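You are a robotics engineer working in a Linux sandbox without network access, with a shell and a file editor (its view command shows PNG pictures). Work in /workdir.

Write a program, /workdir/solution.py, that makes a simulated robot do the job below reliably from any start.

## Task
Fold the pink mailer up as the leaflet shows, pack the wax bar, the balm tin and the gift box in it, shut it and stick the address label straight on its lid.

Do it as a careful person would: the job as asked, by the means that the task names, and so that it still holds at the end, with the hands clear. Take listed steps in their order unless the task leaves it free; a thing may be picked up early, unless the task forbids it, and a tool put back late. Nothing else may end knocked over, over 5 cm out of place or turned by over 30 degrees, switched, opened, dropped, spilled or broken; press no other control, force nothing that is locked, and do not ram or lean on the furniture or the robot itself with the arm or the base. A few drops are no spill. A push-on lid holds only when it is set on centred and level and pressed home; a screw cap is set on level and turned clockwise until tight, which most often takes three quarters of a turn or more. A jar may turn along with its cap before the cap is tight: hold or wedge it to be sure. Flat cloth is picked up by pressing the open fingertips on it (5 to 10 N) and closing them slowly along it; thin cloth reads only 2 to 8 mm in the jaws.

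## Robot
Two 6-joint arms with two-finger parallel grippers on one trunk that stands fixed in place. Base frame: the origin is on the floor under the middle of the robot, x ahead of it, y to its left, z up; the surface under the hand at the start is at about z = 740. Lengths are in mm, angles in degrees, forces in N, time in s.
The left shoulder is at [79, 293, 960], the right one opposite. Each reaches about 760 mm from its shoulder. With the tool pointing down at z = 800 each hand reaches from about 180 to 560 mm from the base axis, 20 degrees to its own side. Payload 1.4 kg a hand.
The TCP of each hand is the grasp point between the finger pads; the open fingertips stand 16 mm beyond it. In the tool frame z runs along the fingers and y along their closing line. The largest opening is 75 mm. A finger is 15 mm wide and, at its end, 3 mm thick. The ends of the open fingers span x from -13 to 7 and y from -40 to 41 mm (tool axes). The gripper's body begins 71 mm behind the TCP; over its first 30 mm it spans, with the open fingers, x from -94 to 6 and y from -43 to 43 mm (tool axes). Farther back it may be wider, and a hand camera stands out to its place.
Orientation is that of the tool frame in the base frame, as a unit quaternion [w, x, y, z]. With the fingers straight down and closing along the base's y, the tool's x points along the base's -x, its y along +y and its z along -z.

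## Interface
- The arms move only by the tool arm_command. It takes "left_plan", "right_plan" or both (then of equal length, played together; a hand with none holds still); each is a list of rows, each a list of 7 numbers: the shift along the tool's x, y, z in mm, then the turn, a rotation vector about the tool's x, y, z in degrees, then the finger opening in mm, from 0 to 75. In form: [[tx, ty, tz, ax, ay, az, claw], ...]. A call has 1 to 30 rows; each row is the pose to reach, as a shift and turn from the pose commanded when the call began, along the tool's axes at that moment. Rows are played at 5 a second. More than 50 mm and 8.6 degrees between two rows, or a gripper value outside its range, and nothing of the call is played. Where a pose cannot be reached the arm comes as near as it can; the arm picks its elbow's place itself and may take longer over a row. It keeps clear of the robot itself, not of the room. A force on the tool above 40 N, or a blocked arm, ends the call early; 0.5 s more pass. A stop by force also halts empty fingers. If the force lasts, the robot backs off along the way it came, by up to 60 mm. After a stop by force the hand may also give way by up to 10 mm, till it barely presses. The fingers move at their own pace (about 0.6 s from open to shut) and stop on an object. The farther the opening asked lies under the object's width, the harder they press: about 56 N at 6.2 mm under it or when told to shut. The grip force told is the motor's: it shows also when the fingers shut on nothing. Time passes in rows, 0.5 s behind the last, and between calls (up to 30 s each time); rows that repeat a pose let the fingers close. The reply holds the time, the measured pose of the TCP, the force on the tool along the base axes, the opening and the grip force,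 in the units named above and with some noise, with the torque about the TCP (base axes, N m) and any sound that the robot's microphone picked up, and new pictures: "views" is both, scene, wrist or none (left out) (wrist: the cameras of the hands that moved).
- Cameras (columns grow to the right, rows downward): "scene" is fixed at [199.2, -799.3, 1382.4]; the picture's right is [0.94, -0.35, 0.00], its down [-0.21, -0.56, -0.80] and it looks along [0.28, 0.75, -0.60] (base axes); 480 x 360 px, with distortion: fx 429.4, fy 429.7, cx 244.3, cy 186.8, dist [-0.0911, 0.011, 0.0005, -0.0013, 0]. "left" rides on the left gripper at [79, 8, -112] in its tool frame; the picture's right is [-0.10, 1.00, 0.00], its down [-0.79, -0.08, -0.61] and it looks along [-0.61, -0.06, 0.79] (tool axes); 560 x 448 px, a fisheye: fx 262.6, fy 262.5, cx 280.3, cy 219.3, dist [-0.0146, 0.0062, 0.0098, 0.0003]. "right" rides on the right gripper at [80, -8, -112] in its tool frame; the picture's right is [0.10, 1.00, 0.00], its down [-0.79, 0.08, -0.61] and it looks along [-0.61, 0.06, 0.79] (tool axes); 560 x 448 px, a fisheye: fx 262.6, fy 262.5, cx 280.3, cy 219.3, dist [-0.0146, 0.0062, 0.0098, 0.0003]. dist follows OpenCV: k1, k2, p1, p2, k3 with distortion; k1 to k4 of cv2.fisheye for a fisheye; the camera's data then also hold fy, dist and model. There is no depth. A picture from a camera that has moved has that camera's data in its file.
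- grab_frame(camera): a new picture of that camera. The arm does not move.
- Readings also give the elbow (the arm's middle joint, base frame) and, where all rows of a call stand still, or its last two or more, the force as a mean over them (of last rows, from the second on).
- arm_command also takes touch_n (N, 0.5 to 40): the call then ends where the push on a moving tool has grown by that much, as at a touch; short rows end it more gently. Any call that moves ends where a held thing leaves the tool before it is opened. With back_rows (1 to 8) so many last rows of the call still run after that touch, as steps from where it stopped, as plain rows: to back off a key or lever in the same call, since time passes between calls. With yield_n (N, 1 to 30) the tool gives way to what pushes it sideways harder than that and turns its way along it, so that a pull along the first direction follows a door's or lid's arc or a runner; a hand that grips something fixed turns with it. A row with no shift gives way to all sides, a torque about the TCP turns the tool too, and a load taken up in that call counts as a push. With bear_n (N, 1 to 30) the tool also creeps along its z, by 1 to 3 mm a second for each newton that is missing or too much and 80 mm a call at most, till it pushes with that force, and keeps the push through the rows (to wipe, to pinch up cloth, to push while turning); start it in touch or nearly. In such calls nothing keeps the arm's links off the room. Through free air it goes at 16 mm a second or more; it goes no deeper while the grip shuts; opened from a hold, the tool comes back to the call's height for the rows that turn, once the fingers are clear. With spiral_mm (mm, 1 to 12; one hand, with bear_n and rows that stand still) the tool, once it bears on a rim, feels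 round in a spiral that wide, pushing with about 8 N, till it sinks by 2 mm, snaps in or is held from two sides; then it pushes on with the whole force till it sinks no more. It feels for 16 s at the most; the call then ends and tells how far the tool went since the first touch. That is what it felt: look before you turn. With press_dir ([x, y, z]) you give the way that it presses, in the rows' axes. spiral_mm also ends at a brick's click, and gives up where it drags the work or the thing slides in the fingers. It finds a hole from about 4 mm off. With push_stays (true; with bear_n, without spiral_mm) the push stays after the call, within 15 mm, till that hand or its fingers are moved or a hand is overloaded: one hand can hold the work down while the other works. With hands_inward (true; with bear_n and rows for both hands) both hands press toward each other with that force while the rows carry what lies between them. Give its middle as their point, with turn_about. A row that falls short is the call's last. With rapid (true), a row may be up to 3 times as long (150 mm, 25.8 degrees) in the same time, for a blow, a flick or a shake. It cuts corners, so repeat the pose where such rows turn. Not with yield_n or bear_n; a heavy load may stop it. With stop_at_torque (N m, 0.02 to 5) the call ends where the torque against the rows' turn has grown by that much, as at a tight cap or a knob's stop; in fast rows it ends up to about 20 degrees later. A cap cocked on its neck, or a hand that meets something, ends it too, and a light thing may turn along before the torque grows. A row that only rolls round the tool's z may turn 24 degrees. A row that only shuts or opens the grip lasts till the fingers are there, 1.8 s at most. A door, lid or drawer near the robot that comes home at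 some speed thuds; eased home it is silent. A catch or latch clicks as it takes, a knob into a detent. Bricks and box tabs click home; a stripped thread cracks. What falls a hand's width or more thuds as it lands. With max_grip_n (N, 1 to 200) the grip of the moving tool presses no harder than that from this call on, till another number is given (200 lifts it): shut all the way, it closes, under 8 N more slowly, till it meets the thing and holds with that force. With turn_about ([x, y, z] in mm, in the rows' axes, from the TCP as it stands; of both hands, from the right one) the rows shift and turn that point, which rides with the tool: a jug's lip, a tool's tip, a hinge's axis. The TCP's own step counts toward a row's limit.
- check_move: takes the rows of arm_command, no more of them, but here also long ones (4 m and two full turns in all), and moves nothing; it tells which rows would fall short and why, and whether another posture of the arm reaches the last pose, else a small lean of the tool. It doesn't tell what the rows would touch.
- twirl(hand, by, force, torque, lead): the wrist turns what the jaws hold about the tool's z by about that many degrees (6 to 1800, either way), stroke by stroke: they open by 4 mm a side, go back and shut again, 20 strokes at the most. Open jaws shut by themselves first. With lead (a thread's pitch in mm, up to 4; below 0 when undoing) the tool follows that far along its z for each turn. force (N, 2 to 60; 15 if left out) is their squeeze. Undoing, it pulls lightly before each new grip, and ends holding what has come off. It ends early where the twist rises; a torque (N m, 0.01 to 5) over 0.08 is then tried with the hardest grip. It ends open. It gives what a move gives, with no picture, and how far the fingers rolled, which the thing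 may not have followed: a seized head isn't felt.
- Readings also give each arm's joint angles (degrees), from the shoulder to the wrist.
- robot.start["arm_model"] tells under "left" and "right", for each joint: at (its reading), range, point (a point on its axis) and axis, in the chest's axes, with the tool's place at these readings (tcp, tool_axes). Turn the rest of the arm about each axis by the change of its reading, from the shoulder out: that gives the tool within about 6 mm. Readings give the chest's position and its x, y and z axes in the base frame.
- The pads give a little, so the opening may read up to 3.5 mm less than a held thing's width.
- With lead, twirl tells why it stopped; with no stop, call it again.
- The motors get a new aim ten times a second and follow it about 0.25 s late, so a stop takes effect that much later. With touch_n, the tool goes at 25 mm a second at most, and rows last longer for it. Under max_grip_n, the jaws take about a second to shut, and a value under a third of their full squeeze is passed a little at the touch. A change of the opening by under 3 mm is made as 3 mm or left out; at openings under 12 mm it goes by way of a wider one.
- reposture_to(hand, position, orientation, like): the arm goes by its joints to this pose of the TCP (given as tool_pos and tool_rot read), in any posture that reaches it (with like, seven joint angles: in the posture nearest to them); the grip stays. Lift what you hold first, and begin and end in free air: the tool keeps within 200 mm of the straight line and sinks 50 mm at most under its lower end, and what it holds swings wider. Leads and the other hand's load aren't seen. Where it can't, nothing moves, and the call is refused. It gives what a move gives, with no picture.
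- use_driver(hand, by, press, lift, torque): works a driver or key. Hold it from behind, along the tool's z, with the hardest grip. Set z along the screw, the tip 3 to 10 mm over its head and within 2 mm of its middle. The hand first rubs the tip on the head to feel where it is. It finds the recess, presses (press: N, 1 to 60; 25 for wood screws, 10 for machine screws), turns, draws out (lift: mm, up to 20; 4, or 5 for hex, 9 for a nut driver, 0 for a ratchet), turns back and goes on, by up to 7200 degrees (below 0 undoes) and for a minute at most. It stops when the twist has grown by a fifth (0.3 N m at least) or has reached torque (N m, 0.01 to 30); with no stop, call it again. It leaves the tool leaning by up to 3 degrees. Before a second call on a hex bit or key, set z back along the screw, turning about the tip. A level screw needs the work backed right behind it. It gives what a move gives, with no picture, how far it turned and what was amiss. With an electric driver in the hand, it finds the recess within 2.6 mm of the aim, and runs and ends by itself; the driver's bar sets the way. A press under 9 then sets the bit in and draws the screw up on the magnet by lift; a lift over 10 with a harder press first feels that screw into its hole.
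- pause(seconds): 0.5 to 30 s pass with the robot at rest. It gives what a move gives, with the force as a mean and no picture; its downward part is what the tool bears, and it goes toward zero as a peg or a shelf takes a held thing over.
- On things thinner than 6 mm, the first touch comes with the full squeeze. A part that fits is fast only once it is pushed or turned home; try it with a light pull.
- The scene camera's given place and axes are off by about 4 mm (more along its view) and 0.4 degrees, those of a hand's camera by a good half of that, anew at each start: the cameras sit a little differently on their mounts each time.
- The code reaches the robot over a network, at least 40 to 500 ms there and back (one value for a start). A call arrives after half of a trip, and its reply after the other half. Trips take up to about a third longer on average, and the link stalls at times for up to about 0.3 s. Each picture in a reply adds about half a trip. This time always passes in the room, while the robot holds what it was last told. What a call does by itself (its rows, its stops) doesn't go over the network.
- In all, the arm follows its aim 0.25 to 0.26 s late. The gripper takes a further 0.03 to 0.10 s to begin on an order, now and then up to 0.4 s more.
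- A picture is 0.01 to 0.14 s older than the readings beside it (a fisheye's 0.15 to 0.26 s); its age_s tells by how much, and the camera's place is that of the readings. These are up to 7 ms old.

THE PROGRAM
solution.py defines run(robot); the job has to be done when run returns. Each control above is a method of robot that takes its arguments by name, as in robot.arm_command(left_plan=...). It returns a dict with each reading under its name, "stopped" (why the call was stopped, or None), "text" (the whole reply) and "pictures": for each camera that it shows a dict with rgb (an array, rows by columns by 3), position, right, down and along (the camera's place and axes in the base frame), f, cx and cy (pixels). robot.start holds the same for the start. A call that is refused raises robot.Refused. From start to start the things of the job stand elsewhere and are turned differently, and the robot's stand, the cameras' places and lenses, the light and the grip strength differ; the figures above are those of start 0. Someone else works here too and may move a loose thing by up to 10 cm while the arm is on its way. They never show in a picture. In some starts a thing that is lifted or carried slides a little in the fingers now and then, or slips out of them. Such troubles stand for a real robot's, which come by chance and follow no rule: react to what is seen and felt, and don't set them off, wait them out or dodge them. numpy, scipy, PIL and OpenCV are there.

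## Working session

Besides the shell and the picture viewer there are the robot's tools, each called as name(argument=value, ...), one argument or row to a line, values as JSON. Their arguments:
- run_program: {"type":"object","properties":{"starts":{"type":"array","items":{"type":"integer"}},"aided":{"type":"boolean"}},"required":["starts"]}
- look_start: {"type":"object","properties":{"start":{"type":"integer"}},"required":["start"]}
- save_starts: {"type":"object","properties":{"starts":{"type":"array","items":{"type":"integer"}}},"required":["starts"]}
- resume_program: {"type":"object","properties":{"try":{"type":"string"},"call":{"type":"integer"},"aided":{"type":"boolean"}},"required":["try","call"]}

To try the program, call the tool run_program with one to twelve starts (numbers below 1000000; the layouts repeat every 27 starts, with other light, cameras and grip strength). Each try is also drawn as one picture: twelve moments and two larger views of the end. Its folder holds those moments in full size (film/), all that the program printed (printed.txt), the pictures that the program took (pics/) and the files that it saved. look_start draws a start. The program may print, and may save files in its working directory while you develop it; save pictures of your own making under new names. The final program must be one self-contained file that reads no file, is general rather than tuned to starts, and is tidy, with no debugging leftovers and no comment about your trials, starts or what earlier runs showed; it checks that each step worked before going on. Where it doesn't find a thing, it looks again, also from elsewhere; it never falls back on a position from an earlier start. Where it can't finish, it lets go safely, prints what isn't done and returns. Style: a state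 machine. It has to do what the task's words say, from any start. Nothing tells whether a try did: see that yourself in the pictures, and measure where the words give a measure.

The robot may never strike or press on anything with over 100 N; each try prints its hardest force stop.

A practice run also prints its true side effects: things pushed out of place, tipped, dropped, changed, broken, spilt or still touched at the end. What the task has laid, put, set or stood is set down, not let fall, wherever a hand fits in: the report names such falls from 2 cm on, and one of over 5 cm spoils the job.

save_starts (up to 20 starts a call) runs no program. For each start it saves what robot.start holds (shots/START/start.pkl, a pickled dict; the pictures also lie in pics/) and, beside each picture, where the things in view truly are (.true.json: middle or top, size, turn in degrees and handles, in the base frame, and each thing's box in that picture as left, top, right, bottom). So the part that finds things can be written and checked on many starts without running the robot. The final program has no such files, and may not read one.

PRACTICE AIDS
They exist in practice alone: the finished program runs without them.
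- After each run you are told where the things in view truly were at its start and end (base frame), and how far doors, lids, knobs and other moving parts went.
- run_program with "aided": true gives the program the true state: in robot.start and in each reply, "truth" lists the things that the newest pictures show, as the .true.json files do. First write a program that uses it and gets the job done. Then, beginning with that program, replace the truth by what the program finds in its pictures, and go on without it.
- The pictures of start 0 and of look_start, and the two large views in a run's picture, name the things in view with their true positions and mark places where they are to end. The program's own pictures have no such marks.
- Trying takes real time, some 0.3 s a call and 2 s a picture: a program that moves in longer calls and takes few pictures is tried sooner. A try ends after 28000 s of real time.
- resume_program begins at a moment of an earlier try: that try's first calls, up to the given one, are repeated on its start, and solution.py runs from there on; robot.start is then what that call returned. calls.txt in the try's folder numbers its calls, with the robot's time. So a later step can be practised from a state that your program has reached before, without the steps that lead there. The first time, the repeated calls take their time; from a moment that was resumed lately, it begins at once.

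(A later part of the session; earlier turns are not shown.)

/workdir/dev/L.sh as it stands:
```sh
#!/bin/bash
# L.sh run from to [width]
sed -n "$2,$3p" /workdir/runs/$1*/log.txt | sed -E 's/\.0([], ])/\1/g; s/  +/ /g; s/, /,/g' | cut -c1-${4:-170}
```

resume_program(
  try="076_start0",
  call=298,
  aided=true,
)

```text
start 0: the program ran to its end; ended at 880 s after 81 calls; force stops 0; side effects: none; picture: runs/101_start0/film.png
truly, at the start (base frame, mm): pink mailer middle [362.0, -96.0, 741.0], turned -73.0 degrees; wax bar middle [435.0, 245.0, 753.0], turned -79.0 degrees; pink mailer inside top [366.0, -95.0, 743.0], turned -73.0 degrees; balm tin middle [350.0, 224.0, 753.0], turned -68.0 degrees; gift box middle [521.0, 266.0, 753.0], turned -72.0 degrees; address label middle [431.0, -420.0, 815.0], turned -54.0 degrees; pink mailer left inner wall middle [303.0, 92.0, 741.0], turned to 0.0 degrees (shut 90.0, open 0.0); order tray middle [435.0, 245.0, 744.0], turned -76.0 degrees; pink mailer left wall top middle [313.0, 58.0, 741.0], turned to 0.0 degrees (shut 90.0, open 0.0); pink mailer front wall middle [277.0, -123.0, 741.0], turned to 0.0 degrees (shut 90.0, open 0.0); pink mailer left back ear middle [411.0, 40.0, 741.0], turned to 0.0 degrees (shut 90.0, open 0.0); pink mailer left outer wall middle [324.0, 24.0, 741.0], turned to -0.0 degrees (shut 90.0, open 0.0); pink mailer right front ear middle [313.0, -232.0, 741.0], turned to -0.0 degrees (shut 90.0, open 0.0); pink mailer right outer wall middle [400.0, -216.0, 741.0], turned to -0.0 degrees (shut 90.0, open 0.0); pink mailer left lid wing middle [499.0, 58.0, 741.0], turned to 0.0 degrees (shut 90.0, open 0.0); pink mailer right wall top middle [410.0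, -251.0, 741.0], turned to 0.0 degrees (shut 90.0, open 0.0)
truly, at the end (base frame, mm): pink mailer middle [427.0, -4.0, 741.0], turned -90.0 degrees; wax bar middle [435.0, -14.0, 765.0], turned -1.0 degrees; pink mailer inside top [431.0, -4.0, 743.0], turned -90.0 degrees; balm tin middle [427.0, 46.0, 752.0], turned -139.0 degrees; gift box middle [427.0, -49.0, 752.0], turned 180.0 degrees; address label middle [431.0, -420.0, 815.0], turned -54.0 degrees; pink mailer lid middle [512.0, -4.0, 854.0], turned to -29.2 degrees (shut 90.0, open 0.0); pink mailer right wall top middle [427.0, -94.0, 807.0], turned to 89.3 degrees (shut 90.0, open 0.0); pink mailer back wall middle [484.0, -4.0, 774.0], turned to 89.2 degrees (shut 90.0, open 0.0); pink mailer front wall middle [370.0, -4.0, 774.0], turned to 89.3 degrees (shut 90.0, open 0.0); pink mailer right lid wing middle [512.0, -110.0, 854.0], turned to 0.0 degrees (shut 90.0, open 0.0); pink mailer right inner wall middle [427.0, -91.0, 775.0], turned to 90.1 degrees (shut 90.0, open 0.0); pink mailer right outer wall middle [427.0, -98.0, 774.0], turned to 89.6 degrees (shut 90.0, open 0.0); pink mailer left wall top middle [427.0, 86.0, 807.0], turned to 88.7 degrees (shut 90.0, open 0.0); pink mailer tuck flap middle [553.0, -4.0, 927.0], turned to -0.0 degrees (shut 90.0, open 0.0); pink mailer left inner wall middle [427.0, 82.0, 775.0], turned to 90.7 degrees (shut 90.0, open 0.0)
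truly, parts that move: pink mailer left inner wall turns from 90 (shut) to 0 (open) degrees: 0 at the start, 0 to 109.7 on the way, 90.7 at the end; pink mailer left wall top turns from 90 (shut) to 0 (open) degrees: 0 at the start, 0 to 98.2 on the way, 88.7 at the end; pink mailer front wall turns from 90 (shut) to 0 (open) degrees: 0 at the start, 0 to 143.7 on the way, 89.3 at the end; pink mailer left back ear turns from 90 (shut) to 0 (open) degrees: 0 at the start, 0 to 142.2 on the way, 89.5 at the end; pink mailer left outer wall turns from 90 (shut) to 0 (open) degrees: -0 at the start, -0 to 95.8 on the way, 89.6 at the end; pink mailer right front ear turns from 90 (shut) to 0 (open) degrees: -0 at the start, -19.8 to 139.1 on the way, 89.5 at the end; pink mailer right outer wall turns from 90 (shut) to 0 (open) degrees: -0 at the start, -0 to 95.3 on the way, 89.6 at the end; pink mailer left lid wing turns from 90 (shut) to 0 (open) degrees: 0 at the start, 0 to 0.2 on the way, 0.2 at the end
```

```bash
cd /workdir && dev/L.sh 101 2 190 170 | grep -v "steer',\[.*\],\["
```

```text
 at wax (11,254,4) 0.9 0.99 [ 2.8 -0.4 -0. -0. ] 0
 at wax (10,254,5) 0.94 1 [ 1.8 -0.1 0.8 -0.5] 0
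[305] gripped [427,-4,741] 0 0 front=89.1 back=88.9 lid=-29 LO=90 RFE=90 RBE=90 RO=90 RT=90 RI=90 | l (9,257,8) (-1,1,-3) F(0,0,1) w44 r (-39,-85,113) (0,0,0) F(2,1,-1) w
[308] seen (417,-5,0) [-1.7 0.2 -0.3] sh0.98 front=90/89 back=90/89 lid=-31 LFE=90 LBE=90 LO=90/90 LT=90/89 LI=90 RFE=90/90 RBE=90/90 RO=90/90 RT=90/90 RI=90/90
[313] seen (418,-5,0) [-1.2 -0.6 -0.1] sh0.97 
 at wax (7,2,95) [-2.2 0.2 4.9 -0. 0.6 0. ] 0.67 [-2.1 -1.6 1.3 -0.1] 1
[318] down LFE=90 LBE=90 LI=91 | l (10,0,7) (-2,0,2) F(0,0,4) w44 r (-22,-154,176) (-1,1,1) F(0,1,-1) w75
 ware wax (10,1,12) 0
 ! 319 left hand out of reach,approached as far as the arm can: row 1 (row 1: the arm can't take that pose from this posture; short by 0 mm and 5 degrees)
 at wax (10,-1,4) 0.8 0.77 [-1. -2.1 0.7 -0.6] 0
== mark packing1 323 t 780.7
 at balm (-75,229,4) 0.86 1 [ 1.4 0.4 0.5 -0. ] 0
 at balm (-75,229,4) 0.84 1 [ 1.7 0.1 0.6 -0. ] 0
[330] gripped LT=89 | l (-77,228,7) (0,-1,-2) F(-1,0,1) w50
[333] seen (419,-5,-1) [-0.2 0.3 -0.3] sh0.97 
[336] seen (418,-5,-1) [-1. -0.7 -0.3] sh0.99 
 at balm (2,53,93) [ 0.1 -0.1 1.7 0. 0. 0. ] 0.79 [ 0.1 -2.3 -0.5 -0. ] 0
[341] down | l (0,50,6) (-3,0,-1) F(1,2,5) w50
 ware balm (0,50,13) 0
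 at wax (10,-2,4) 0.8 0.86 [-1.4 -2.8 0.7 0.6] 0
 at balm (0,48,4) 0.59 1 [-0.9 -2.3 1.2 -0. ] 0
== mark packing2 345 t 818.0
 at gift (97,271,4) 0.95 1 [ 2.9 -0. 0. 0.5] 0
 at gift (96,270,5) 0.97 1 [ 2. -0.8 0.6 -0.3] 0
[352] gripped | l (86,265,9) (-1,-3,-3) F(0,0,1) w51
[354] seen (418,-4,-1) [-1. 0.4 -0.5] sh0.97 
[359] seen (418,-5,-1) [-1. -0.2 -0.6] sh0.99 
 at gift (1,-55,91) [ 3.5 -0.6 0.6 -0. -1.4 0. ] 0.58 [-1.2 -3.8 -1.7 -1. ] 0
[366] down | l (1,-36,9) (-2,0,0) F(1,-1,4) w51
 ware wax (8,-6,27) 80
 ware gift (0,-45,14) 0
 at wax (10,-22,4) 0.93 0.37 [ 0.7 -12.1 -12. 0.3] 90
 at balm (0,49,4) 0.56 0.98 [-0.3 -1.2 1.2 -0. ] 0
 at gift (2,-46,4) 0.8 0.53 [-0. -1.2 1. -0. ] 0
== mark packing2+ 370 t 865.4
 at wax (29,-21,4) 0.7 0.43 [ 20. -11.5 -12. -0.4] 90
 pick (21,0) [(-1,'knuckles','lid',2),(9,'finger 1','lid',2)]
 at wax (57,-8,4) 0.69 0.2 [ 47.4 0.7 -12. 15.4] 90
!! Trouble while packing: the wax bar has gone.
!! Not done: packing,and the steps after it.
== mark None 379 t 879.9
== mark end 379 t 879.9
real 176.61 cpu 8.86 pics 24
```

```bash
cd /workdir && ls src dev exp && wc -l src/* && cat src/70_pack.py && cat src/38_wares.py
```

```text
dev:
L.sh
build.py
cam0.py
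d.sh
dd.sh
devlib.py
dry.py
ed.py
flat0.py
kin0.py
last.sh
layouts.pkl
layouts.py
lib.py
lib0.py
mock.py
mont.py
pk.py
plot.py
t1.py
t10.py
t11.py
t12.py
t13.py
t14.py
t15.py
t16.py
t17.py
t18.py
t19.py
t2.py
t20.py
t21.py
t22.py
t23.py
t3.py
t30.py
t31.py
t32.py
t4.py
t40.py
t41.py
t42.py
t43.py
t5.py
t6.py
t7.py
t8.py
t9.py
tr.py
tw.py
zoom.py

exp:
base.py
d1.py
dryfull.py
e1.py
e10.py
e11.py
e12.py
e13.py
e14.py
e15.py
e16.py
e17.py
e18.py
e2.py
e3.py
e4.py
e5.py
e6.py
e7.py
e8.py
e9.py
from.py
full.py
scoop.py
x.py

src:
10_geom.py
15_view.py
20_arm.py
30_mailer.py
35_room.py
37_track.py
38_wares.py
40_motion.py
45_plan.py
50_job.py
60_fold.py
70_pack.py
80_close.py
85_label.py
90_states.py
    98 src/10_geom.py
   114 src/15_view.py
   191 src/20_arm.py
   189 src/30_mailer.py
    92 src/35_room.py
   185 src/37_track.py
   119 src/38_wares.py
   186 src/40_motion.py
    72 src/45_plan.py
   142 src/50_job.py
   345 src/60_fold.py
    93 src/70_pack.py
   176 src/80_close.py
    80 src/85_label.py
   348 src/90_states.py
  2430 total


# ---------------------------------------------------------------- packing

class Packer(Folder):

    def lean_lid(self, arm, peak=-55):
        """Bend the upright lid back, out of the wrist's way."""
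        def stop(angle, effort):
            attitude = hand_pose((0, 0, 0), -arm.side * 25, 55)
            point, _, onward = self.on_panel("lid", angle, 85, arm.side * 45)
            return Stop(pose(point + (CARD + 4) * onward, self.box[:3, :3]) @ attitude, 0, -effort * onward, {"lid": angle})

        self.reach(arm, stop(18, 0).tool, 0)
        self.move(arm, stop(2, 0), *[stop(angle, 3) for angle in steps(0, peak, 12)], stride=10)
        self.note('bent')
        self.call("pause", seconds=3)
        self.move(arm, *[stop(angle, 0) for angle in steps(peak, 0, 15)], stride=12)
        self.angles["lid"] = -springs_back_to(-peak)
        self.note('leaning')

    def pick(self, arm, ware):
        hold = hand_pose((-ware.short, 0, 4 + 7 * sin(ware.pitch)), 0, ware.pitch)

        def way(spare, angle):
            tool = self.wares[ware] @ turn(Z, angle) @ hold
            return [Stop(shift(z=rise) @ tool, ware.size[1] + spare) for rise in (90, 35, 0)]

        self.things.pop("tray", None)
        del self.things[ware.name]
        yaw = heading(self.wares[ware])
        angles = sorted(range(0, 360, ware.symmetry), key=lambda angle: abs(wrap(yaw + angle + arm.side * 20)))
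        spare, angle = self.roomiest(arm, way, (21, 10), angles)
        above, hover, grasp = way(spare, angle)
        self.reach(arm, above.tool, above.opening)
        self.move(arm, hover)
        if not self.locate([self.sight(arm)], ware):
            raise Trouble(f"the {ware.name} has gone")
        angle += ware.symmetry * round(wrap(yaw - heading(self.wares[ware])) / ware.symmetry)
        if np.abs(difference(grasp.tool, way(spare, angle)[2].tool)).max() > 20:
            raise Trouble(f"the {ware.name} has been moved")
        self.move(arm, *way(spare, angle)[1:], stride=8)
        self.grip(arm, 0, max_grip_n=20)
        self.note('gripped')
        if abs(arm.width - ware.size[1] + 1) > 4:
            raise Trouble(f"the fingers missed the {ware.name}")
        arm.held = {ware.name: (self.things.pop(ware.name)[0], inverse(hold))}
        self.move(arm, shift(z=90) @ arm.goal, stride=12)

    def check_load(self, arm, ware):
        """Make sure that the ware is still between the fingers, and see how far it has slid."""
        if arm.width < ware.size[1] - 10:
            raise Slipped(f"the {ware.name} has slipped out")
        held = arm.held[ware.name][1]
        at, share = fit_outline([self.sight(arm)], ware.colour, ware.coloured, arm.tool @ held, (5, 1, 2, 0, 4, 0))
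        self.located(ware, at, difference(arm.tool @ held, at), share)
        if share > 0.3:
            arm.held[ware.name] = ware.solid, held @ pose(difference(arm.tool @ held, at)[:3] * (1, 0, 1))

    def put(self, arm, ware):
        """Lower a ware clear of its neighbour, then close up to that."""
        def tool(rise, aside=0.0):
            x, y = ware.place
            return self.box @ on_table(x, y + aside * np.sign(y), ware.yaw, CARD + rise) @ inverse(arm.held[ware.name][1])

        self.reach(arm, tool(90, 5))
        self.track()
        self.check_load(arm, ware)
        self.move(arm, tool(80, 5), stride=12)
        for aside in (5, 10):
            self.move(arm, tool(28, aside), stride=12)
            self.move(arm, tool(4, aside), stride=5)
            if arm.tool[2, 3] < arm.goal[2, 3] + 6:
                break
        else:
            self.move(arm, tool(90, 5), stride=12)
            raise Trouble(f"the {ware.name} does not get down to the floor")
        self.move(arm, tool(3), Stop(tool(0), push=-2 * Z), stride=3)
        self.note('down')
        self.wares[ware] = arm.tool @ arm.held.pop(ware.name)[1]
        self.grip(arm, ware.size[1] + 4)
        self.move(arm, shift(z=20) @ arm.goal, shift(z=85) @ arm.goal, stride=8)

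    def count_contents(self, arm):
        """Look into the mailer, and note which wares lie in it clear of the lid's flaps."""
        self.reach(arm, self.reachable(arm, self.hand((0, arm.side * 22, 115), -arm.side * 90, -3)), 75)
        sights, self.packed = [self.sight(arm)], set()
        for ware in WARES:
            if self.locate(sights, ware):
                x, y, _ = apply(inverse(self.box) @ self.wares[ware], ware.coloured).T
                if x.min() > -46 and x.max() < 60 and np.abs(y).max() < 84:
                    self.packed.add(ware)
                    del self.things[ware.name]


# ---------------------------------------------------------------- the wares and the label
# A ware's frame lies under its middle. That of the label lies at its middle,
# with x running from its free end into the feeder.

TRAY_Z, FEEDER_Z = TABLE_Z + 4, TABLE_Z + 75
LABEL_HALF = np.array([45.0, 30.0, 0.0])
LABEL_CORNERS = LABEL_HALF * [(1, 1, 0), (1, -1, 0), (-1, -1, 0), (-1, 1, 0)]
LABEL = block((-45, 45), (-30, 30), (-4, 1))
FEEDER = block((-21, 97), (-60, 60), (-75, -1))
STAND = Solid([(x, y, z) for x, z in ((0, 0), (110, 260), (180, 0)) for y in (-300, 300)], 100.0)
TRAY = block((-140, 140), (-65, 65), (0, 9))
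CONTENTS = block((-40, 44), (-80, 80), (CARD, 22))


class Ware:
    """A thing to pack. The fingers close along its y; place and yaw are given in the mailer's frame."""

    def __init__(self, name, hues, size, symmetry, pitch, short, place, yaw):
        self.name, self.hues, self.size, self.symmetry = name, hues, np.array(size, float), symmetry
        self.pitch, self.short, self.place, self.yaw = pitch, short, place, yaw
        self.solid = block(*np.outer(size[:2], (-0.5, 0.5)), (0, size[2]))
        self.round = symmetry < 90
        disc = np.array([(22.5 * cos(a), 22.5 * sin(a), size[2]) for a in range(0, 360, 15)])
        rounding = np.sign(self.solid.corners - self.solid.middle) * (1.5, 1.5, 1)
        self.coloured = disc if self.round else self.solid.corners - rounding

    def colour(self, view):
        """How much each pixel looks like this ware, with its lettering filled in."""
        hue, saturation, value = np.moveaxis(cv2.cvtColor(cv2.GaussianBlur(view.rgb, (0, 0), 0.7), cv2.COLOR_RGB2HSV), -1, 0)
        low, high = self.hues
        return filled(ramp(np.minimum(hue - low, high - hue), -4, 4) * ramp(saturation * value / (value + 20), 0.12, 0.3), 15)


WAX = Ware("wax bar", (245, 310), (75, 45, 18), 180, 25, 2, (12, 0), 0)
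TIN = Ware("balm tin", (100, 160), (52, 52, 19), 10, 10, 2, (3, 48.5), -90)
GIFT = Ware("gift box", (156, 210), (52, 52, 18), 90, 23, 9, (3, -48.5), -90)
WARES = [WAX, TIN, GIFT]


def filled(image, size):
    return cv2.morphologyEx(image.astype(np.float32), cv2.MORPH_CLOSE, cv2.getStructuringElement(cv2.MORPH_ELLIPSE, (size, size)))


def paper(view):
    """How much each pixel looks like white paper, with the print filled in."""
    low, high = view.rgb.min(-1), view.rgb.max(-1)
    return filled(ramp(low, 90, 170) * ramp(low / (high + 1), 0.66, 0.86), 7)


def find_ware(sights, ware):
    """Rough pose of a ware, and how well it matches."""
    def top(size):
        return [ware.coloured * size]

    return find_flat([(sight.view, ware.colour(sight.view) * (sight.free > 1e3)) for sight in sights],
                     [(top(1.6), -0.3), (top(1.25), 0), (top(1), 1)], TRAY_Z + ware.size[2], range(0, ware.symmetry, 10))


def find_feeder(sights):
    """Rough pose of the white label on the dark feeder, and how well it matches."""
    def votes(view):
        dark = (view.light < 125) & (view.rgb[..., 2] > 0.85 * view.rgb[..., 0])
        return np.where(paper(view) > 0.5, 1, -1.0 * dark)

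    top = FEEDER.corners[ConvexHull(FEEDER.corners[:, :2]).vertices]
    return find_flat([(sight.view, votes(sight.view) * (sight.free > 1e3)) for sight in sights],
                     [([top], -0.5), ([LABEL_CORNERS], 1)], FEEDER_Z, range(-90, 91, 5))


def find_stand(sights, box):
    """The foot of the leaflet's stand, where the tan table behind the blank gives way to paper, and how clear it is."""
    xs, ys = np.arange(220, 480, 2.0), np.arange(-220, 221, 8.0)
    frames = [on_table(*box[:2, 3], yaw) for yaw in range(-30, 31, 2)]
    points = np.vstack([apply(frame, np.array([(x, y, 0) for y in ys for x in xs])) for frame in frames])
    rises = []
    for sight in sights:
        view, pixels = sight.view, sight.view.project(points)
        red, _, blue = np.moveaxis(np.log(view.rgb + 10), -1, 0)
        hidden = ((sight.depths(stacked(box, {}), unit(apply(inverse(view.pose), points))).min(0) < 1e4)
                  | (sample(sight.free, pixels, 0) < 1e3) | (sample(view.light, pixels, 0) < 50))
        white = cv2.blur(np.where(hidden, -1e3, sample(2 * blue - red, pixels, 0)).reshape(-1, len(xs)), (5, 1))
        white[white < 0] = np.nan
        rises.append(np.tanh(np.maximum(white[:, 7:] - white[:, :-7], -0.1) / 0.6).reshape(len(frames), len(ys), -1))
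    scores = np.nansum(rises, (0, 2)) / (np.isfinite(rises).sum((0, 2)) + 10)
    i, j = np.unravel_index(scores.argmax(), scores.shape)
    return frames[i] @ shift(xs[j + 3]), scores[i, j]


def fit_outline(sights, colour, corners, at, spread):
    """Fit the outline of a convex thing to where its colour ends; spread tells how far its pose may be off.

    Gives the pose, and the share of the outline that was found.
    """
    fields, six = [colour(sight.view) for sight in sights], np.zeros(6)

    def outline(sight, field, reach):
        view, now = sight.view, at @ nudge(six)
        ahead = apply(inverse(pointing(view.pose[:3, 3], now[:3, 3] - view.pose[:3, 3])) @ now, corners)
        hull = corners[ConvexHull(ahead[:, :2] / ahead[:, 2:], qhull_options="QJ").vertices]
        rows = [(a + (b - a) * part, unit(b - a)) for a, b in zip(hull, np.roll(hull, 1, 0))
                for part in np.linspace(0, 1, 3 + int(np.linalg.norm(b - a) / 4))[1:-1]]
        local, along = np.moveaxis(rows, 1, 0)
        points = apply(now, local)
        pixels, normals = edge_normals(view, points, along @ now[:3, :3].T, unit(points - apply(now, corners.mean(0))))
        offset, clarity = strongest(fall(sample(field, across(pixels, normals, reach))))
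        free = np.linalg.norm(points - view.pose[:3, 3], axis=1) < sample(sight.free, pixels, 0)
        return view, local, pixels + normals * offset[:, None], normals * (free & (clarity > 0.35))[:, None]

    def misses(six):
        return np.hstack([((view.project(apply(at @ nudge(six), local)) - pixels) * normals).sum(1)
                          for view, local, pixels, normals in found])

    for reach in (24, 12, 6, 3):
        found = [outline(sight, field, reach) for sight, field in zip(sights, fields)]
        six = settle(lambda six: misses(six) / 2, six, 0, np.add(spread, 0.01), 0.4 + reach / 8)[0]
    seen = np.hstack([normals.any(1) for *_, normals in found])
    return at @ nudge(six), np.mean(seen & (np.abs(misses(six)) < 2.5))
```

```bash
cd /workdir && cat src/80_close.py && cat src/90_states.py
```

```text
# ---------------------------------------------------------------- shutting the lid

WINGS = ["left wing", "right wing"]
TUCKED = 118        # the fold at which the fingers keep hold of the ridge of lid and tuck flap


class Closer(Packer):

    def riding(self, name, upright, reference, **angles):
        """Carry a hand's pose along with a panel, from the reference folds to others."""
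        before = panel_poses(pose(), {"back": 90, **reference})[name]
        return panel_poses(self.box, {**self.angles, **angles})[name] @ inverse(before) @ upright

    def crease_tuck(self, arm, peak=122):
        """Take the tuck flap between the fingers, turn it forward, and push the lid back under it."""
        def stop(slant, angle, askew=0, opening=0, lid=self.angles["lid"]):
            upright = hand_pose((HALF_DEPTH, arm.side * 35, 205), -arm.side * 90, slant)
            upright = turn(-Y, askew, (HALF_DEPTH, 0, 222)) @ upright
            return Stop(self.riding("tuck", upright, {}, tuck=angle, lid=lid), opening, angles={"tuck": angle, "lid": lid})

        def way(slant):
            first = stop(slant, tuck, askew, 46)
            return [Stop(first.tool @ shift(z=-45), 46), first, stop(slant, tuck, askew, 24),
                    stop(slant, tuck + askew / 2, askew / 2, 14), stop(slant, tuck + askew, 0, 5),
                    *[stop(slant, angle, lid=lid) for angle, lid in ((55, -5), (75, -10), (95, -22), (peak, 80 - peak))]]

        tuck = self.angles.get("tuck", 0)
        askew = max(43 - tuck, 0)
        slant, = self.roomiest(arm, way, (30, 20, 40, 10))
        stops = way(slant)
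        self.reach(arm, stops[0].tool, 46)
        self.move(arm, *stops[1:3], stride=10)
        self.move(arm, *stops[3:], stride=4, twist=4, max_grip_n=45)
        self.call("pause", seconds=3)
        self.note('turned')
        self.move(arm, *[stop(slant, angle, lid=lid) for angle, lid in ((100, -24), (78, -4), (66, 9), (68, 2))], stride=5)
        self.angles.update(lid=-2, tuck=71)
        self.let_go(arm, 40, 55)
        self.note('tuck')

    def turn_wings(self, peak=114):
        """Take both wings by their faces, draw the lid upright by them, and turn them in one after the other."""
        def stop(arm, wing, lid, askew=0, opening=0):
            name = arm.name + " wing"
            upright = hand_pose((HALF_DEPTH - 38, arm.side * LID_HALF_WIDTH, 138), 0, 54)
            upright = turn(arm.side * Z, askew, (HALF_DEPTH - 50, arm.side * LID_HALF_WIDTH, 0)) @ upright
            return Stop(self.riding(name, upright, {name: 90}, lid=lid, **{name: wing}), opening, -2 * Z * (lid > 0),
                        {name: wing, "lid": lid})

        def both(*rows, **options):
            self.together({arm: [stop(arm, *row) for row in rows] for arm in self.arms}, **options)

        lid, rest = self.angles["lid"], springs_back_to(peak)
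        for arm in self.arms:
            self.reach(arm, stop(arm, 0, lid, 40).tool @ shift(z=-40), 44)
        both((0, lid, 40, 44), (0, lid, 40, 20), stride=10)
        self.note('astride')
        both((18, lid, 22, 12), (36, lid, 6, 5), (45, lid), (45, 0), (45, 10), stride=4, twist=4, max_grip_n=25)
        for arm, idle in zip(self.arms, (45, rest)):
            self.together({arm: [stop(arm, wing, 10) for wing in (65, 80, 97, *[peak] * 15, 97, 80, rest)],
                           self.other(arm): [stop(self.other(arm), idle, 10)] * 21}, stride=4, twist=4)
            self.note('turned')
        both((rest, 0), stride=6)
        self.angles.update(dict.fromkeys(WINGS, rest), lid=0)
        self.together({arm: [Stop(arm.goal, 24)] * 3 + [arm.goal @ shift(z=-45)] for arm in self.arms})

    def squeeze_wings(self, peaks):
        """Push each wing over with one finger and squeeze it toward the lid, which the other finger backs.

        The fingers end beyond the wing's edge, so that their opening alone sets its angle.
        """
        def stop(arm, wing, radius, spare, force=0.0):
            ahead = min(radius, WING) * sin(wing) - CARD / 2 * cos(wing) + max(spare - 6, 0)
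            opening, aside = ahead + CARD / 2 + min(spare, 6), LID_HALF_WIDTH + radius * cos(wing) + CARD / 2 * sin(wing)
            upright = hand_pose((HALF_DEPTH - ahead + opening / 2, arm.side * aside, 142), -arm.side * 90, 72, 0, TOE)
            return Stop(self.riding("lid", upright, {}), opening, self.along(0, -arm.side * force, 0),
                        {arm.name + " wing": wing, "lid": self.angles["lid"]})

        firsts = {arm: stop(arm, min(self.angles[arm.name + " wing"], 80), 42, 6) for arm in self.arms}
        for arm, first in firsts.items():
            self.reach(arm, first.tool @ shift(z=-35), first.opening)
        self.together({arm: [first, stop(arm, 90, 42, 6, 2), stop(arm, 110, 45, 3, 2)] for arm, first in firsts.items()}, stride=4)
        self.steer({arm: [stop(arm, *row, 2) for row in ((124, 51, 2), (134, 58, 1), (peak - 7, 62, 0), (peak, 61, 0))]
                    for arm, peak in peaks.items()}, max_grip_n=25)
        self.call("pause", seconds=4)
        self.note('squeezed')
        self.together({arm: [stop(arm, 140, 66, 16), stop(arm, 120, 70, 20), stop(arm, 90, 56, 14),
                             stop(arm, 90, 56, 14).tool @ shift(z=-50)] for arm in self.arms}, stride=5)
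        self.angles.update(dict.fromkeys(WINGS, 88))

    def lid_force(self, point, lid, lid_effort, tuck_effort):
        """The force at a point on the tuck flap that bends the creases of both lid and tuck."""
        levers = [np.cross(self.along(0, -1, 0), point - self.on_panel("lid", lid, radius, 0)[0]) for radius in (0, LID_DEPTH)]
        return np.linalg.pinv(levers) @ [lid_effort, tuck_effort] * CREASE_TORQUE * 2 * LID_HALF_WIDTH

    def take_wall(self, arm):
        """Hold the mailer down by the front end of a side wall, clear of the lid's flaps."""
        grasp = self.hand((-24, arm.side * 89.8, 55), 0, 54)
        self.reach(arm, pose(self.along(-10, 0, 45)) @ grasp, 36)
        self.move(arm, grasp, stride=8)
        self.grip(arm, 0, max_grip_n=45)
        self.holds(arm, "wall", 6, 12)
        self.press(arm, -9 * Z)

    def pinch_ridge(self, arm):
        """Push the tuck flap under the lid with one finger, then bring the other up behind the middle of the lid."""
        def stop(lean, pitch, part, opening):
            angle, tilt = tuck + part * (TUCKED - tuck), lid + np.sqrt(part) * (18 - lid)
            point = self.on_panel("tuck", angle, 46 - 5 * np.sqrt(part), arm.side * 14, lid=tilt)[0]
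            attitude = turn(Y, part * lean) @ hand_pose((0, 0, 0), -arm.side * 90, pitch, 0, HEEL - arm.side * opening / 2 * Y)
            return Stop(pose(point, self.box[:3, :3]) @ attitude, opening,
                        min(0.3 + part, 1) * self.lid_force(point, tilt, 0.55, 0.9) * (part > 0), {"lid": tilt, "tuck": angle})

        def way(lean, pitch):
            return [stop(lean, pitch, *row) for row in ((0, 74), (0.25, 74), (0.5, 74), (0.75, 64), (1, 38 + lean / 2))]

        lid, tuck = self.angles["lid"], self.angles["tuck"]
        first, *pushing = way(*self.roomiest(arm, way, (22, 17, 12), (46, 42, 50)))
        self.reach(arm, shift(z=35) @ first.tool, 74)
        self.move(arm, first, stride=8)
        self.steer({arm: pushing}, max_grip_n=25)
        self.angles.update(pushing[-1].angles)

    def with_lid(self, tool, lid, *push, opening=None):
        """The stop of a hand that rides with the lid to another angle."""
        hinge, _, onward = self.on_panel("lid", lid, 0, 0)
        return Stop(turn(self.along(0, -1, 0), lid - self.angles["lid"], hinge + CARD / 2 * onward) @ tool, opening,
                    self.along(*push), {"lid": lid})

    def lower_ridge(self, arm):
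        """Bring the pinched flap down behind the front wall, by sight."""
        for _ in range(10):
            lid, tuck = self.angles["lid"], self.angles["tuck"]
            if lid > 63 or arm.opening < 33:
                return
            if tuck < 110 and lid < 57:
                self.grip(arm, arm.opening - 3)
            else:
                self.move(arm, *[self.with_lid(arm.goal, angle, 2, 0, -4.2) for angle in steps(lid, 45 if lid < 35 else 67, 8)], stride=3, twist=2)
                self.angles["lid"] = 45 if lid < 35 else 65
            self.note('lower')
            self.track(["lid", "tuck"])

    def push_home(self, arm):
        """Draw one finger up off the flap while the other pushes the lid shut."""
        def stop(part, spread, lid, ahead, down):
            opening = min(arm.opening + spread, 74)
            result = self.with_lid(pose(fingertip), lid, ahead, 0, -down, opening=opening)
            axes = (turn(self.along(0, 1, 0), part * (lean + 12)) @ arm.goal)[:3, :3]
            result.tool = pose(result.tool[:3, 3], axes) @ pose(-HEEL - arm.side * opening / 2 * Y)
            return result

        fingertip = apply(arm.tool, HEEL + arm.side * arm.width / 2 * Y)
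        lean, lid = arm.side * np.degrees(np.arcsin(arm.goal[2, 1])), self.angles["lid"]
        self.move(arm, stop(0.2, 9, lid + 1, 0, 4), stop(0.45, 22, lid + 2, -1.5, 4), stop(0.7, 30, lid + 5, -2, 4.5),
                  stop(1, 30, 80, -2, 5), stop(1, 30, 90, -1, 8), stride=3, twist=2)
        self.note('home')
        self.bear_on_lid(arm)

    def bear_on_lid(self, arm):
        """Keep the lid down until its crease has set."""
        self.press(arm, -10 * Z)
        self.call("pause", seconds=12)
        self.note('shut')
        self.angles.update(lid=90, tuck=89)
        self.unpin(arm, rise=70)

    def press_lid(self, arm):
        attitude = hand_pose((0, 0, 0), -arm.side * 60, 30, 0, HEEL)
        stops = [self.pushing("lid", angle, 88, arm.side * 10, attitude, 0, 0, effort)
                 for angle, effort in ((self.angles["lid"] - 8, 0), (76, 1), (83, 1.5), (90, 2))]
        self.reach(arm, shift(z=20) @ stops[0].tool, 0)
        self.move(arm, *stops, stride=4)
        self.bear_on_lid(arm)


# ---------------------------------------------------------------- the states

class Machine(Labeller):
    """Each state does one step of the job, checks it, and gives the next state.

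    A state that raises Trouble is entered again after the hands have made room and looked anew.
    """

    TRIES = 4

    def work(self):
        state, failures = self.finding_the_mailer, Counter()
        while state:
            try:
                self.attempt = failures[state]
                state = state()
                self.reached(state)
            except (Trouble, self.robot.Refused) as trouble:
                if state != self.making_room:
                    self.interrupted = state
                if isinstance(trouble, Slipped):
                    self.left.held, self.label_in_hand = {}, None
                print(f"Trouble while {self.interrupted.__name__.replace('_', ' ')}: {trouble}.")
                failures[self.interrupted] += 1
                state = self.making_room if failures[self.interrupted] < self.TRIES else self.giving_up

    def back_off(self, arm):
        """Ease off, open the fingers and draw a hand out of the mailer."""
        arm.holding = None
        if apply(arm.tool, TIP)[2] < TABLE_Z + 165 or arm.width < 70:
            self.let_go(arm, np.clip(arm.width + 12, 36, 75))
            self.move(arm, self.reachable(arm, shift(z=40) @ arm.goal))

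    def making_room(self):
        idle = [arm for arm in self.arms if not (arm.holding and arm.width > 0.8) and not arm.held
                and not (arm is self.right and self.label_in_hand is not None)]
        for arm in idle:
            self.back_off(arm)
        if self.interrupted != self.finding_the_mailer:
            self.inspect(*idle, unsure=self.touched)
        return self.interrupted

    def giving_up(self):
        print(f"Not done: {self.interrupted.__name__.replace('_', ' ')}, and the steps after it.")
        for arm in self.arms:
            with suppress(Trouble, self.robot.Refused):
                for _, held in arm.held.values():
                    self.move(arm, shift(z=TRAY_Z - (arm.tool @ held)[2, 3]) @ arm.goal, stride=6)
            with suppress(Trouble, self.robot.Refused):
                if arm is self.left or self.label_in_hand is None:
                    self.back_off(arm)
        return None

    def expect(self, name, least, most=180):
        if not least <= self.angles.get(name, 0) <= most:
            raise Trouble(f"the {name} stands at {self.angles.get(name, 0):.0f} degrees")

    def lacks(self, name, least):
        return self.angles.get(name, 0) < least

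    def best_place(self, works=(), room=None, yaws=(0,), nearest=0):
        """The handiest place at which the mailer, a room round it and the hands at their stops keep clear of things.

        Also tells whether the present place will do as well.
        """
        solids = {**mailer_solids(self.box, self.angles), **({"room": (room, self.box)} if room else {})}

        def leeway(change, least):
            if change is not changes[0]:
                least = 2 * gap({name: (solid, change @ at) for name, (solid, at) in solids.items()},
                                self.things, least / 2 + 1)[0] - 2
            for arm, stop in works:
                if least > -20:
                    hand = arm_solids(arm, change @ stop.tool, stop.opening)
                    least = gap(hand, self.things, gap(hand, PLATFORM, least + 5)[0] - 5)[0]
            return least

        places = np.array([self.box] + [on_table(x, y, yaw) for x in range(350, 471, 10) if x >= nearest
                                        for y in range(-170, 120, 8) for yaw in yaws])
        changes = list(places @ inverse(self.box))
        ease = np.min([[18] * len(places)] + [arm.margin(changes @ stop.tool) + 4 for arm, stop in works], 0) * 1.0
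        x, y = places[:, :2, 3].T
        costs = 2 * np.abs(x - 420) + np.abs(y + 10) + 6 * np.abs([heading(place) for place in places])
        best = None
        for i in np.argsort((costs - 30 * ease)[1:]) + 1:
            if best is None or costs[i] - 30 * ease[i] < costs[best] - 30 * ease[best]:
                ease[i] = leeway(changes[i], ease[i])
                best = min(i, best or i, key=lambda k: costs[k] - 30 * ease[k])
        present = leeway(changes[0], ease[0])
        log('   place', np.r_[places[best, :2, 3], heading(places[best]), present, ease[best]].round())
        return places[best], present > min(ease[best], 10) - 4 and x[0] >= nearest - 5

    def place_for(self, arm, flap, **limits):
        rows = [flap.landing, flap.lifting[1], *flap.rows[:4]]
        return self.best_place([(arm, self.under(flap, *row)) for row in rows], **limits)

    def centre_mailer(self, room):
        target, _ = self.best_place(room=room)
        if np.abs(difference(self.box, target) * (1, 1, 0, 0, 0, 4)).max() > 12:
            self.carry(target)

    def make_way(self, arm, flap):
        """Bring the blank to where a hand can raise a flap, and pin it with the other hand."""
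        other = self.other(arm)
        if arm.holding:
            self.let_go(arm)
            self.inspect(*self.arms)
        target, will_do = self.place_for(arm, flap, yaws=(0, arm.side * 8, arm.side * 16))
        if not will_do:
            if other.holding:
                self.let_go(other)
            self.slide(self.right, target)
            self.inspect(*self.arms)
        self.keep_pinned(other)

    def keep_pinned(self, arm):
        if not arm.holding:
            self.pin(arm)
            self.inspect(self.other(arm))

    def ensure(self, arm, name, least, fold, *how):
        """Make a fold unless it is there, and check it."""
        if self.lacks(name, least):
            fold(arm, *how)
            self.inspect(arm, unsure=[name])
        self.expect(name, least)

    def finding_the_mailer(self):
        self.find_mailer()
        self.calibrate()
        self.table_edge = self.box[0, 3] - 142
        stand, clarity = find_stand([self.sight(arm) for arm in self.arms], self.box)
        log('stand', stand[:2, 3], heading(stand), clarity)
        if clarity > 0.25:
            self.things["leaflet"] = STAND, stand
        return self.finding_the_other_things

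    def finding_the_other_things(self):
        self.find_wares(WARES)
        x, y = self.wares[GIFT][:2, 3] - self.wares[TIN][:2, 3]
        self.things["tray"] = TRAY, on_table(*self.wares[WAX][:2, 3], atan2(y, x))
        self.find_label()
        return self.placing_the_blank

    def placing_the_blank(self):
        """The finger needs some table in front of the blank, so this comes no nearer than it was laid."""
        self.inspect(*self.arms)
        for _ in range(3):
            target, will_do = self.place_for(self.right, front_wall(self.right), nearest=min(self.table_edge + 140, 470))
            if will_do and abs(heading(self.box)) < 12:
                return self.raising_the_front_wall
            self.drag(target)
            self.inspect(*self.arms)
        raise Trouble("the blank does not come along")

    def raising_the_front_wall(self):
        if self.attempt and self.left.holding and self.lacks("front", 5):
            self.table_edge += 15
            self.let_go(self.left)
            return self.placing_the_blank
        self.keep_pinned(self.left)
        self.ensure(self.right, "front", 60, self.raise_front)
        return self.folding_the_right_ears

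    def fold_ears(self, arm):
        self.make_way(arm, back_ear(arm))
        self.ensure(arm, arm.name + " front ear", 58, self.sweep, arm.name + " front ear", -85)
        self.ensure(arm, arm.name + " back ear", 58, self.fold_flat_ear)

    def folding_the_right_ears(self):
        self.fold_ears(self.right)
        return self.folding_the_left_ears

    def folding_the_left_ears(self):
        self.fold_ears(self.left)
        return self.raising_the_left_side

    def fold_side(self, arm):
        if self.lacks(arm.name + " outer", 22):
            self.make_way(arm, side_wall(arm))
        self.ensure(arm, arm.name + " outer", 22, self.raise_side)

    def raising_the_left_side(self):
        self.fold_side(self.left)
        return self.raising_the_right_side

    def raising_the_right_side(self):
        self.fold_side(self.right)
        self.let_go(self.left)
        self.inspect(self.left)
        return self.raising_the_back_wall

    def raising_the_back_wall(self):
        """The hands take turns at the back ears; each turns the wall as far as its wrist goes."""
        arm = self.left if self.right.holding else self.right
        other = self.other(arm)
        if not arm.holding:
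            self.take_ear(arm, "back")
        if other.holding:
            self.centre_mailer(block((-70, 70), (-245, 245), (50, 110)))
            self.let_go(other)
            self.inspect(other)
        angle = self.heave(arm, "back", 88, 7)
        self.inspect(other, unsure=["back"])
        self.expect("back", angle - 15)
        if angle < 20:
            raise Trouble("the back wall does not come up")
        return self.standing_the_walls_upright if arm is self.left and angle > 78 else self.raising_the_back_wall

    def standing_the_walls_upright(self):
        """The side walls fit only while the front and back walls lean out a little."""
        if not self.left.holding:
            return self.raising_the_back_wall
        if not 83 < self.angles["front"] < 89:
            self.take_ear(self.right, "front")
            self.heave(self.right, "front", *((89, 3) if self.lacks("front", 86) else (85, 0)))
            self.let_go(self.right)
            self.inspect(self.right, unsure=["front"])
            self.expect("front", 81, 89.5)
        self.hold_ears(self.right)
        self.let_go(self.left)
        self.inspect(self.left, unsure=["front", "back", "left outer"])
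        return self.leaning_the_lid_back

    def leaning_the_lid_back(self):
        self.lean_lid(self.left)
        self.inspect(self.left, unsure=["lid"])
        self.expect("lid", -45, -12)
        return self.rolling_the_left_wall

    def rolling_the_left_wall(self):
        self.clicks = 0
        self.roll_side(self.left)
        self.square_wall(self.left)
        if not self.press_tabs(self.left, 14):
            self.move(self.right, Stop(shift(z=3) @ self.right.tool, push=3 * Z))
            if not self.press_tabs(self.left, 20, 26):
                raise Trouble("the tabs do not click home")
        self.keep_wall(self.left)
        self.note('kept')
        self.let_go(self.right)
        self.inspect(self.right, unsure=["right outer"])
        return self.rolling_the_right_wall

    def rolling_the_right_wall(self):
        self.clicks = 0
        self.roll_side(self.right)
        self.square_wall(self.right)
        if not self.press_tabs(self.right, 14):
            self.grip(self.left, 16)
            if not self.press_tabs(self.right, 20, 26):
                raise Trouble("the tabs do not click home")
        self.keep_wall(self.right)
        self.centre_mailer(block((-70, 100), (-200, 200), (50, 110)))
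        self.let_go(self.right, rise=100)
        self.let_go(self.left, rise=70)
        self.lock("front", "back")
        return self.packing

    def packing(self):
        if self.left.held:
            ware = next(ware for ware in WARES if ware.name in self.left.held)
        else:
            ware = next(ware for ware in WARES if ware not in self.packed)
            self.find_wares([ware], self.wares[ware][:2, 3])
            self.pick(self.left, ware)
        self.inspect(self.right)
        self.put(self.left, ware)
        self.count_contents(self.left)
        if ware not in self.packed:
            raise Trouble(f"the {ware.name} does not lie in its place")
        return self.packing if len(self.packed) < len(WARES) else self.folding_the_wings

    def folding_the_wings(self):
        if self.left.holding:
            self.let_go(self.left)
        self.inspect(*self.arms)
        if any(self.lacks(wing, 50) for wing in WINGS):
            self.turn_wings()
            self.inspect(*self.arms, unsure=["lid", *WINGS])
        for wing in WINGS:
            self.expect(wing, 50)
        return self.squaring_the_wings

    def squaring_the_wings(self):
        """Creased far enough, the wings spring back to stand square, and then fit between the side walls."""
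        peaks = dict.fromkeys(self.arms, 151 + 3 * self.attempt)
        for _ in range(3):
            self.squeeze_wings(peaks)
            self.inspect(*self.arms, unsure=["lid", *WINGS])
            if not any(self.lacks(wing, 85) for wing in WINGS):
                return self.creasing_the_tuck_flap
            peaks = {arm: min(peak + 1.3 * (90 - self.angles[arm.name + " wing"]), 166) for arm, peak in peaks.items()}
        raise Trouble("the wings do not stay square")

    def steady_mailer(self):
        if not self.left.holding:
            self.take_wall(self.left)
            self.inspect(self.right)

    def creasing_the_tuck_flap(self):
        self.steady_mailer()
        if self.lacks("tuck", 50):
            self.crease_tuck(self.right)
            self.inspect(self.right, unsure=["lid", "tuck"])
        self.expect("tuck", 50)
        return self.tucking_the_flap_in

    def tucking_the_flap_in(self):
        if self.left.holding:
            self.let_go(self.left)
        self.inspect(*self.arms, unsure=["lid", "tuck"])
        self.pinch_ridge(self.right)
        self.track(["lid", "tuck"])
        self.lower_ridge(self.right)
        self.expect("lid", 62)
        self.expect("tuck", 96)
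        self.push_home(self.right)
        self.inspect(*self.arms, unsure=["lid", "tuck"])
        self.expect("tuck", 82)
        return self.pressing_the_lid_shut

    def pressing_the_lid_shut(self):
        self.ensure(self.right, "lid", 87, self.press_lid)
        return self.taking_the_label

    def taking_the_label(self):
        self.find_label()
        self.take_label(self.right)
        return self.sticking_the_label_on

    def sticking_the_label_on(self):
        if self.label_in_hand is None:
            return self.taking_the_label if self.label_on_lid() is None else self.smoothing_the_label
        self.lay_label(self.right)
        return self.smoothing_the_label

    def smoothing_the_label(self):
        self.smooth_label(self.left)
        self.inspect(self.right, self.left)
        offset = self.label_on_lid()
        if offset is None:
            raise Trouble("the label is not on the lid")
        if abs(offset[5]) > 8:
            print(f"Not done: the label sticks {abs(offset[5]):.0f} degrees askew.")
        return None
```

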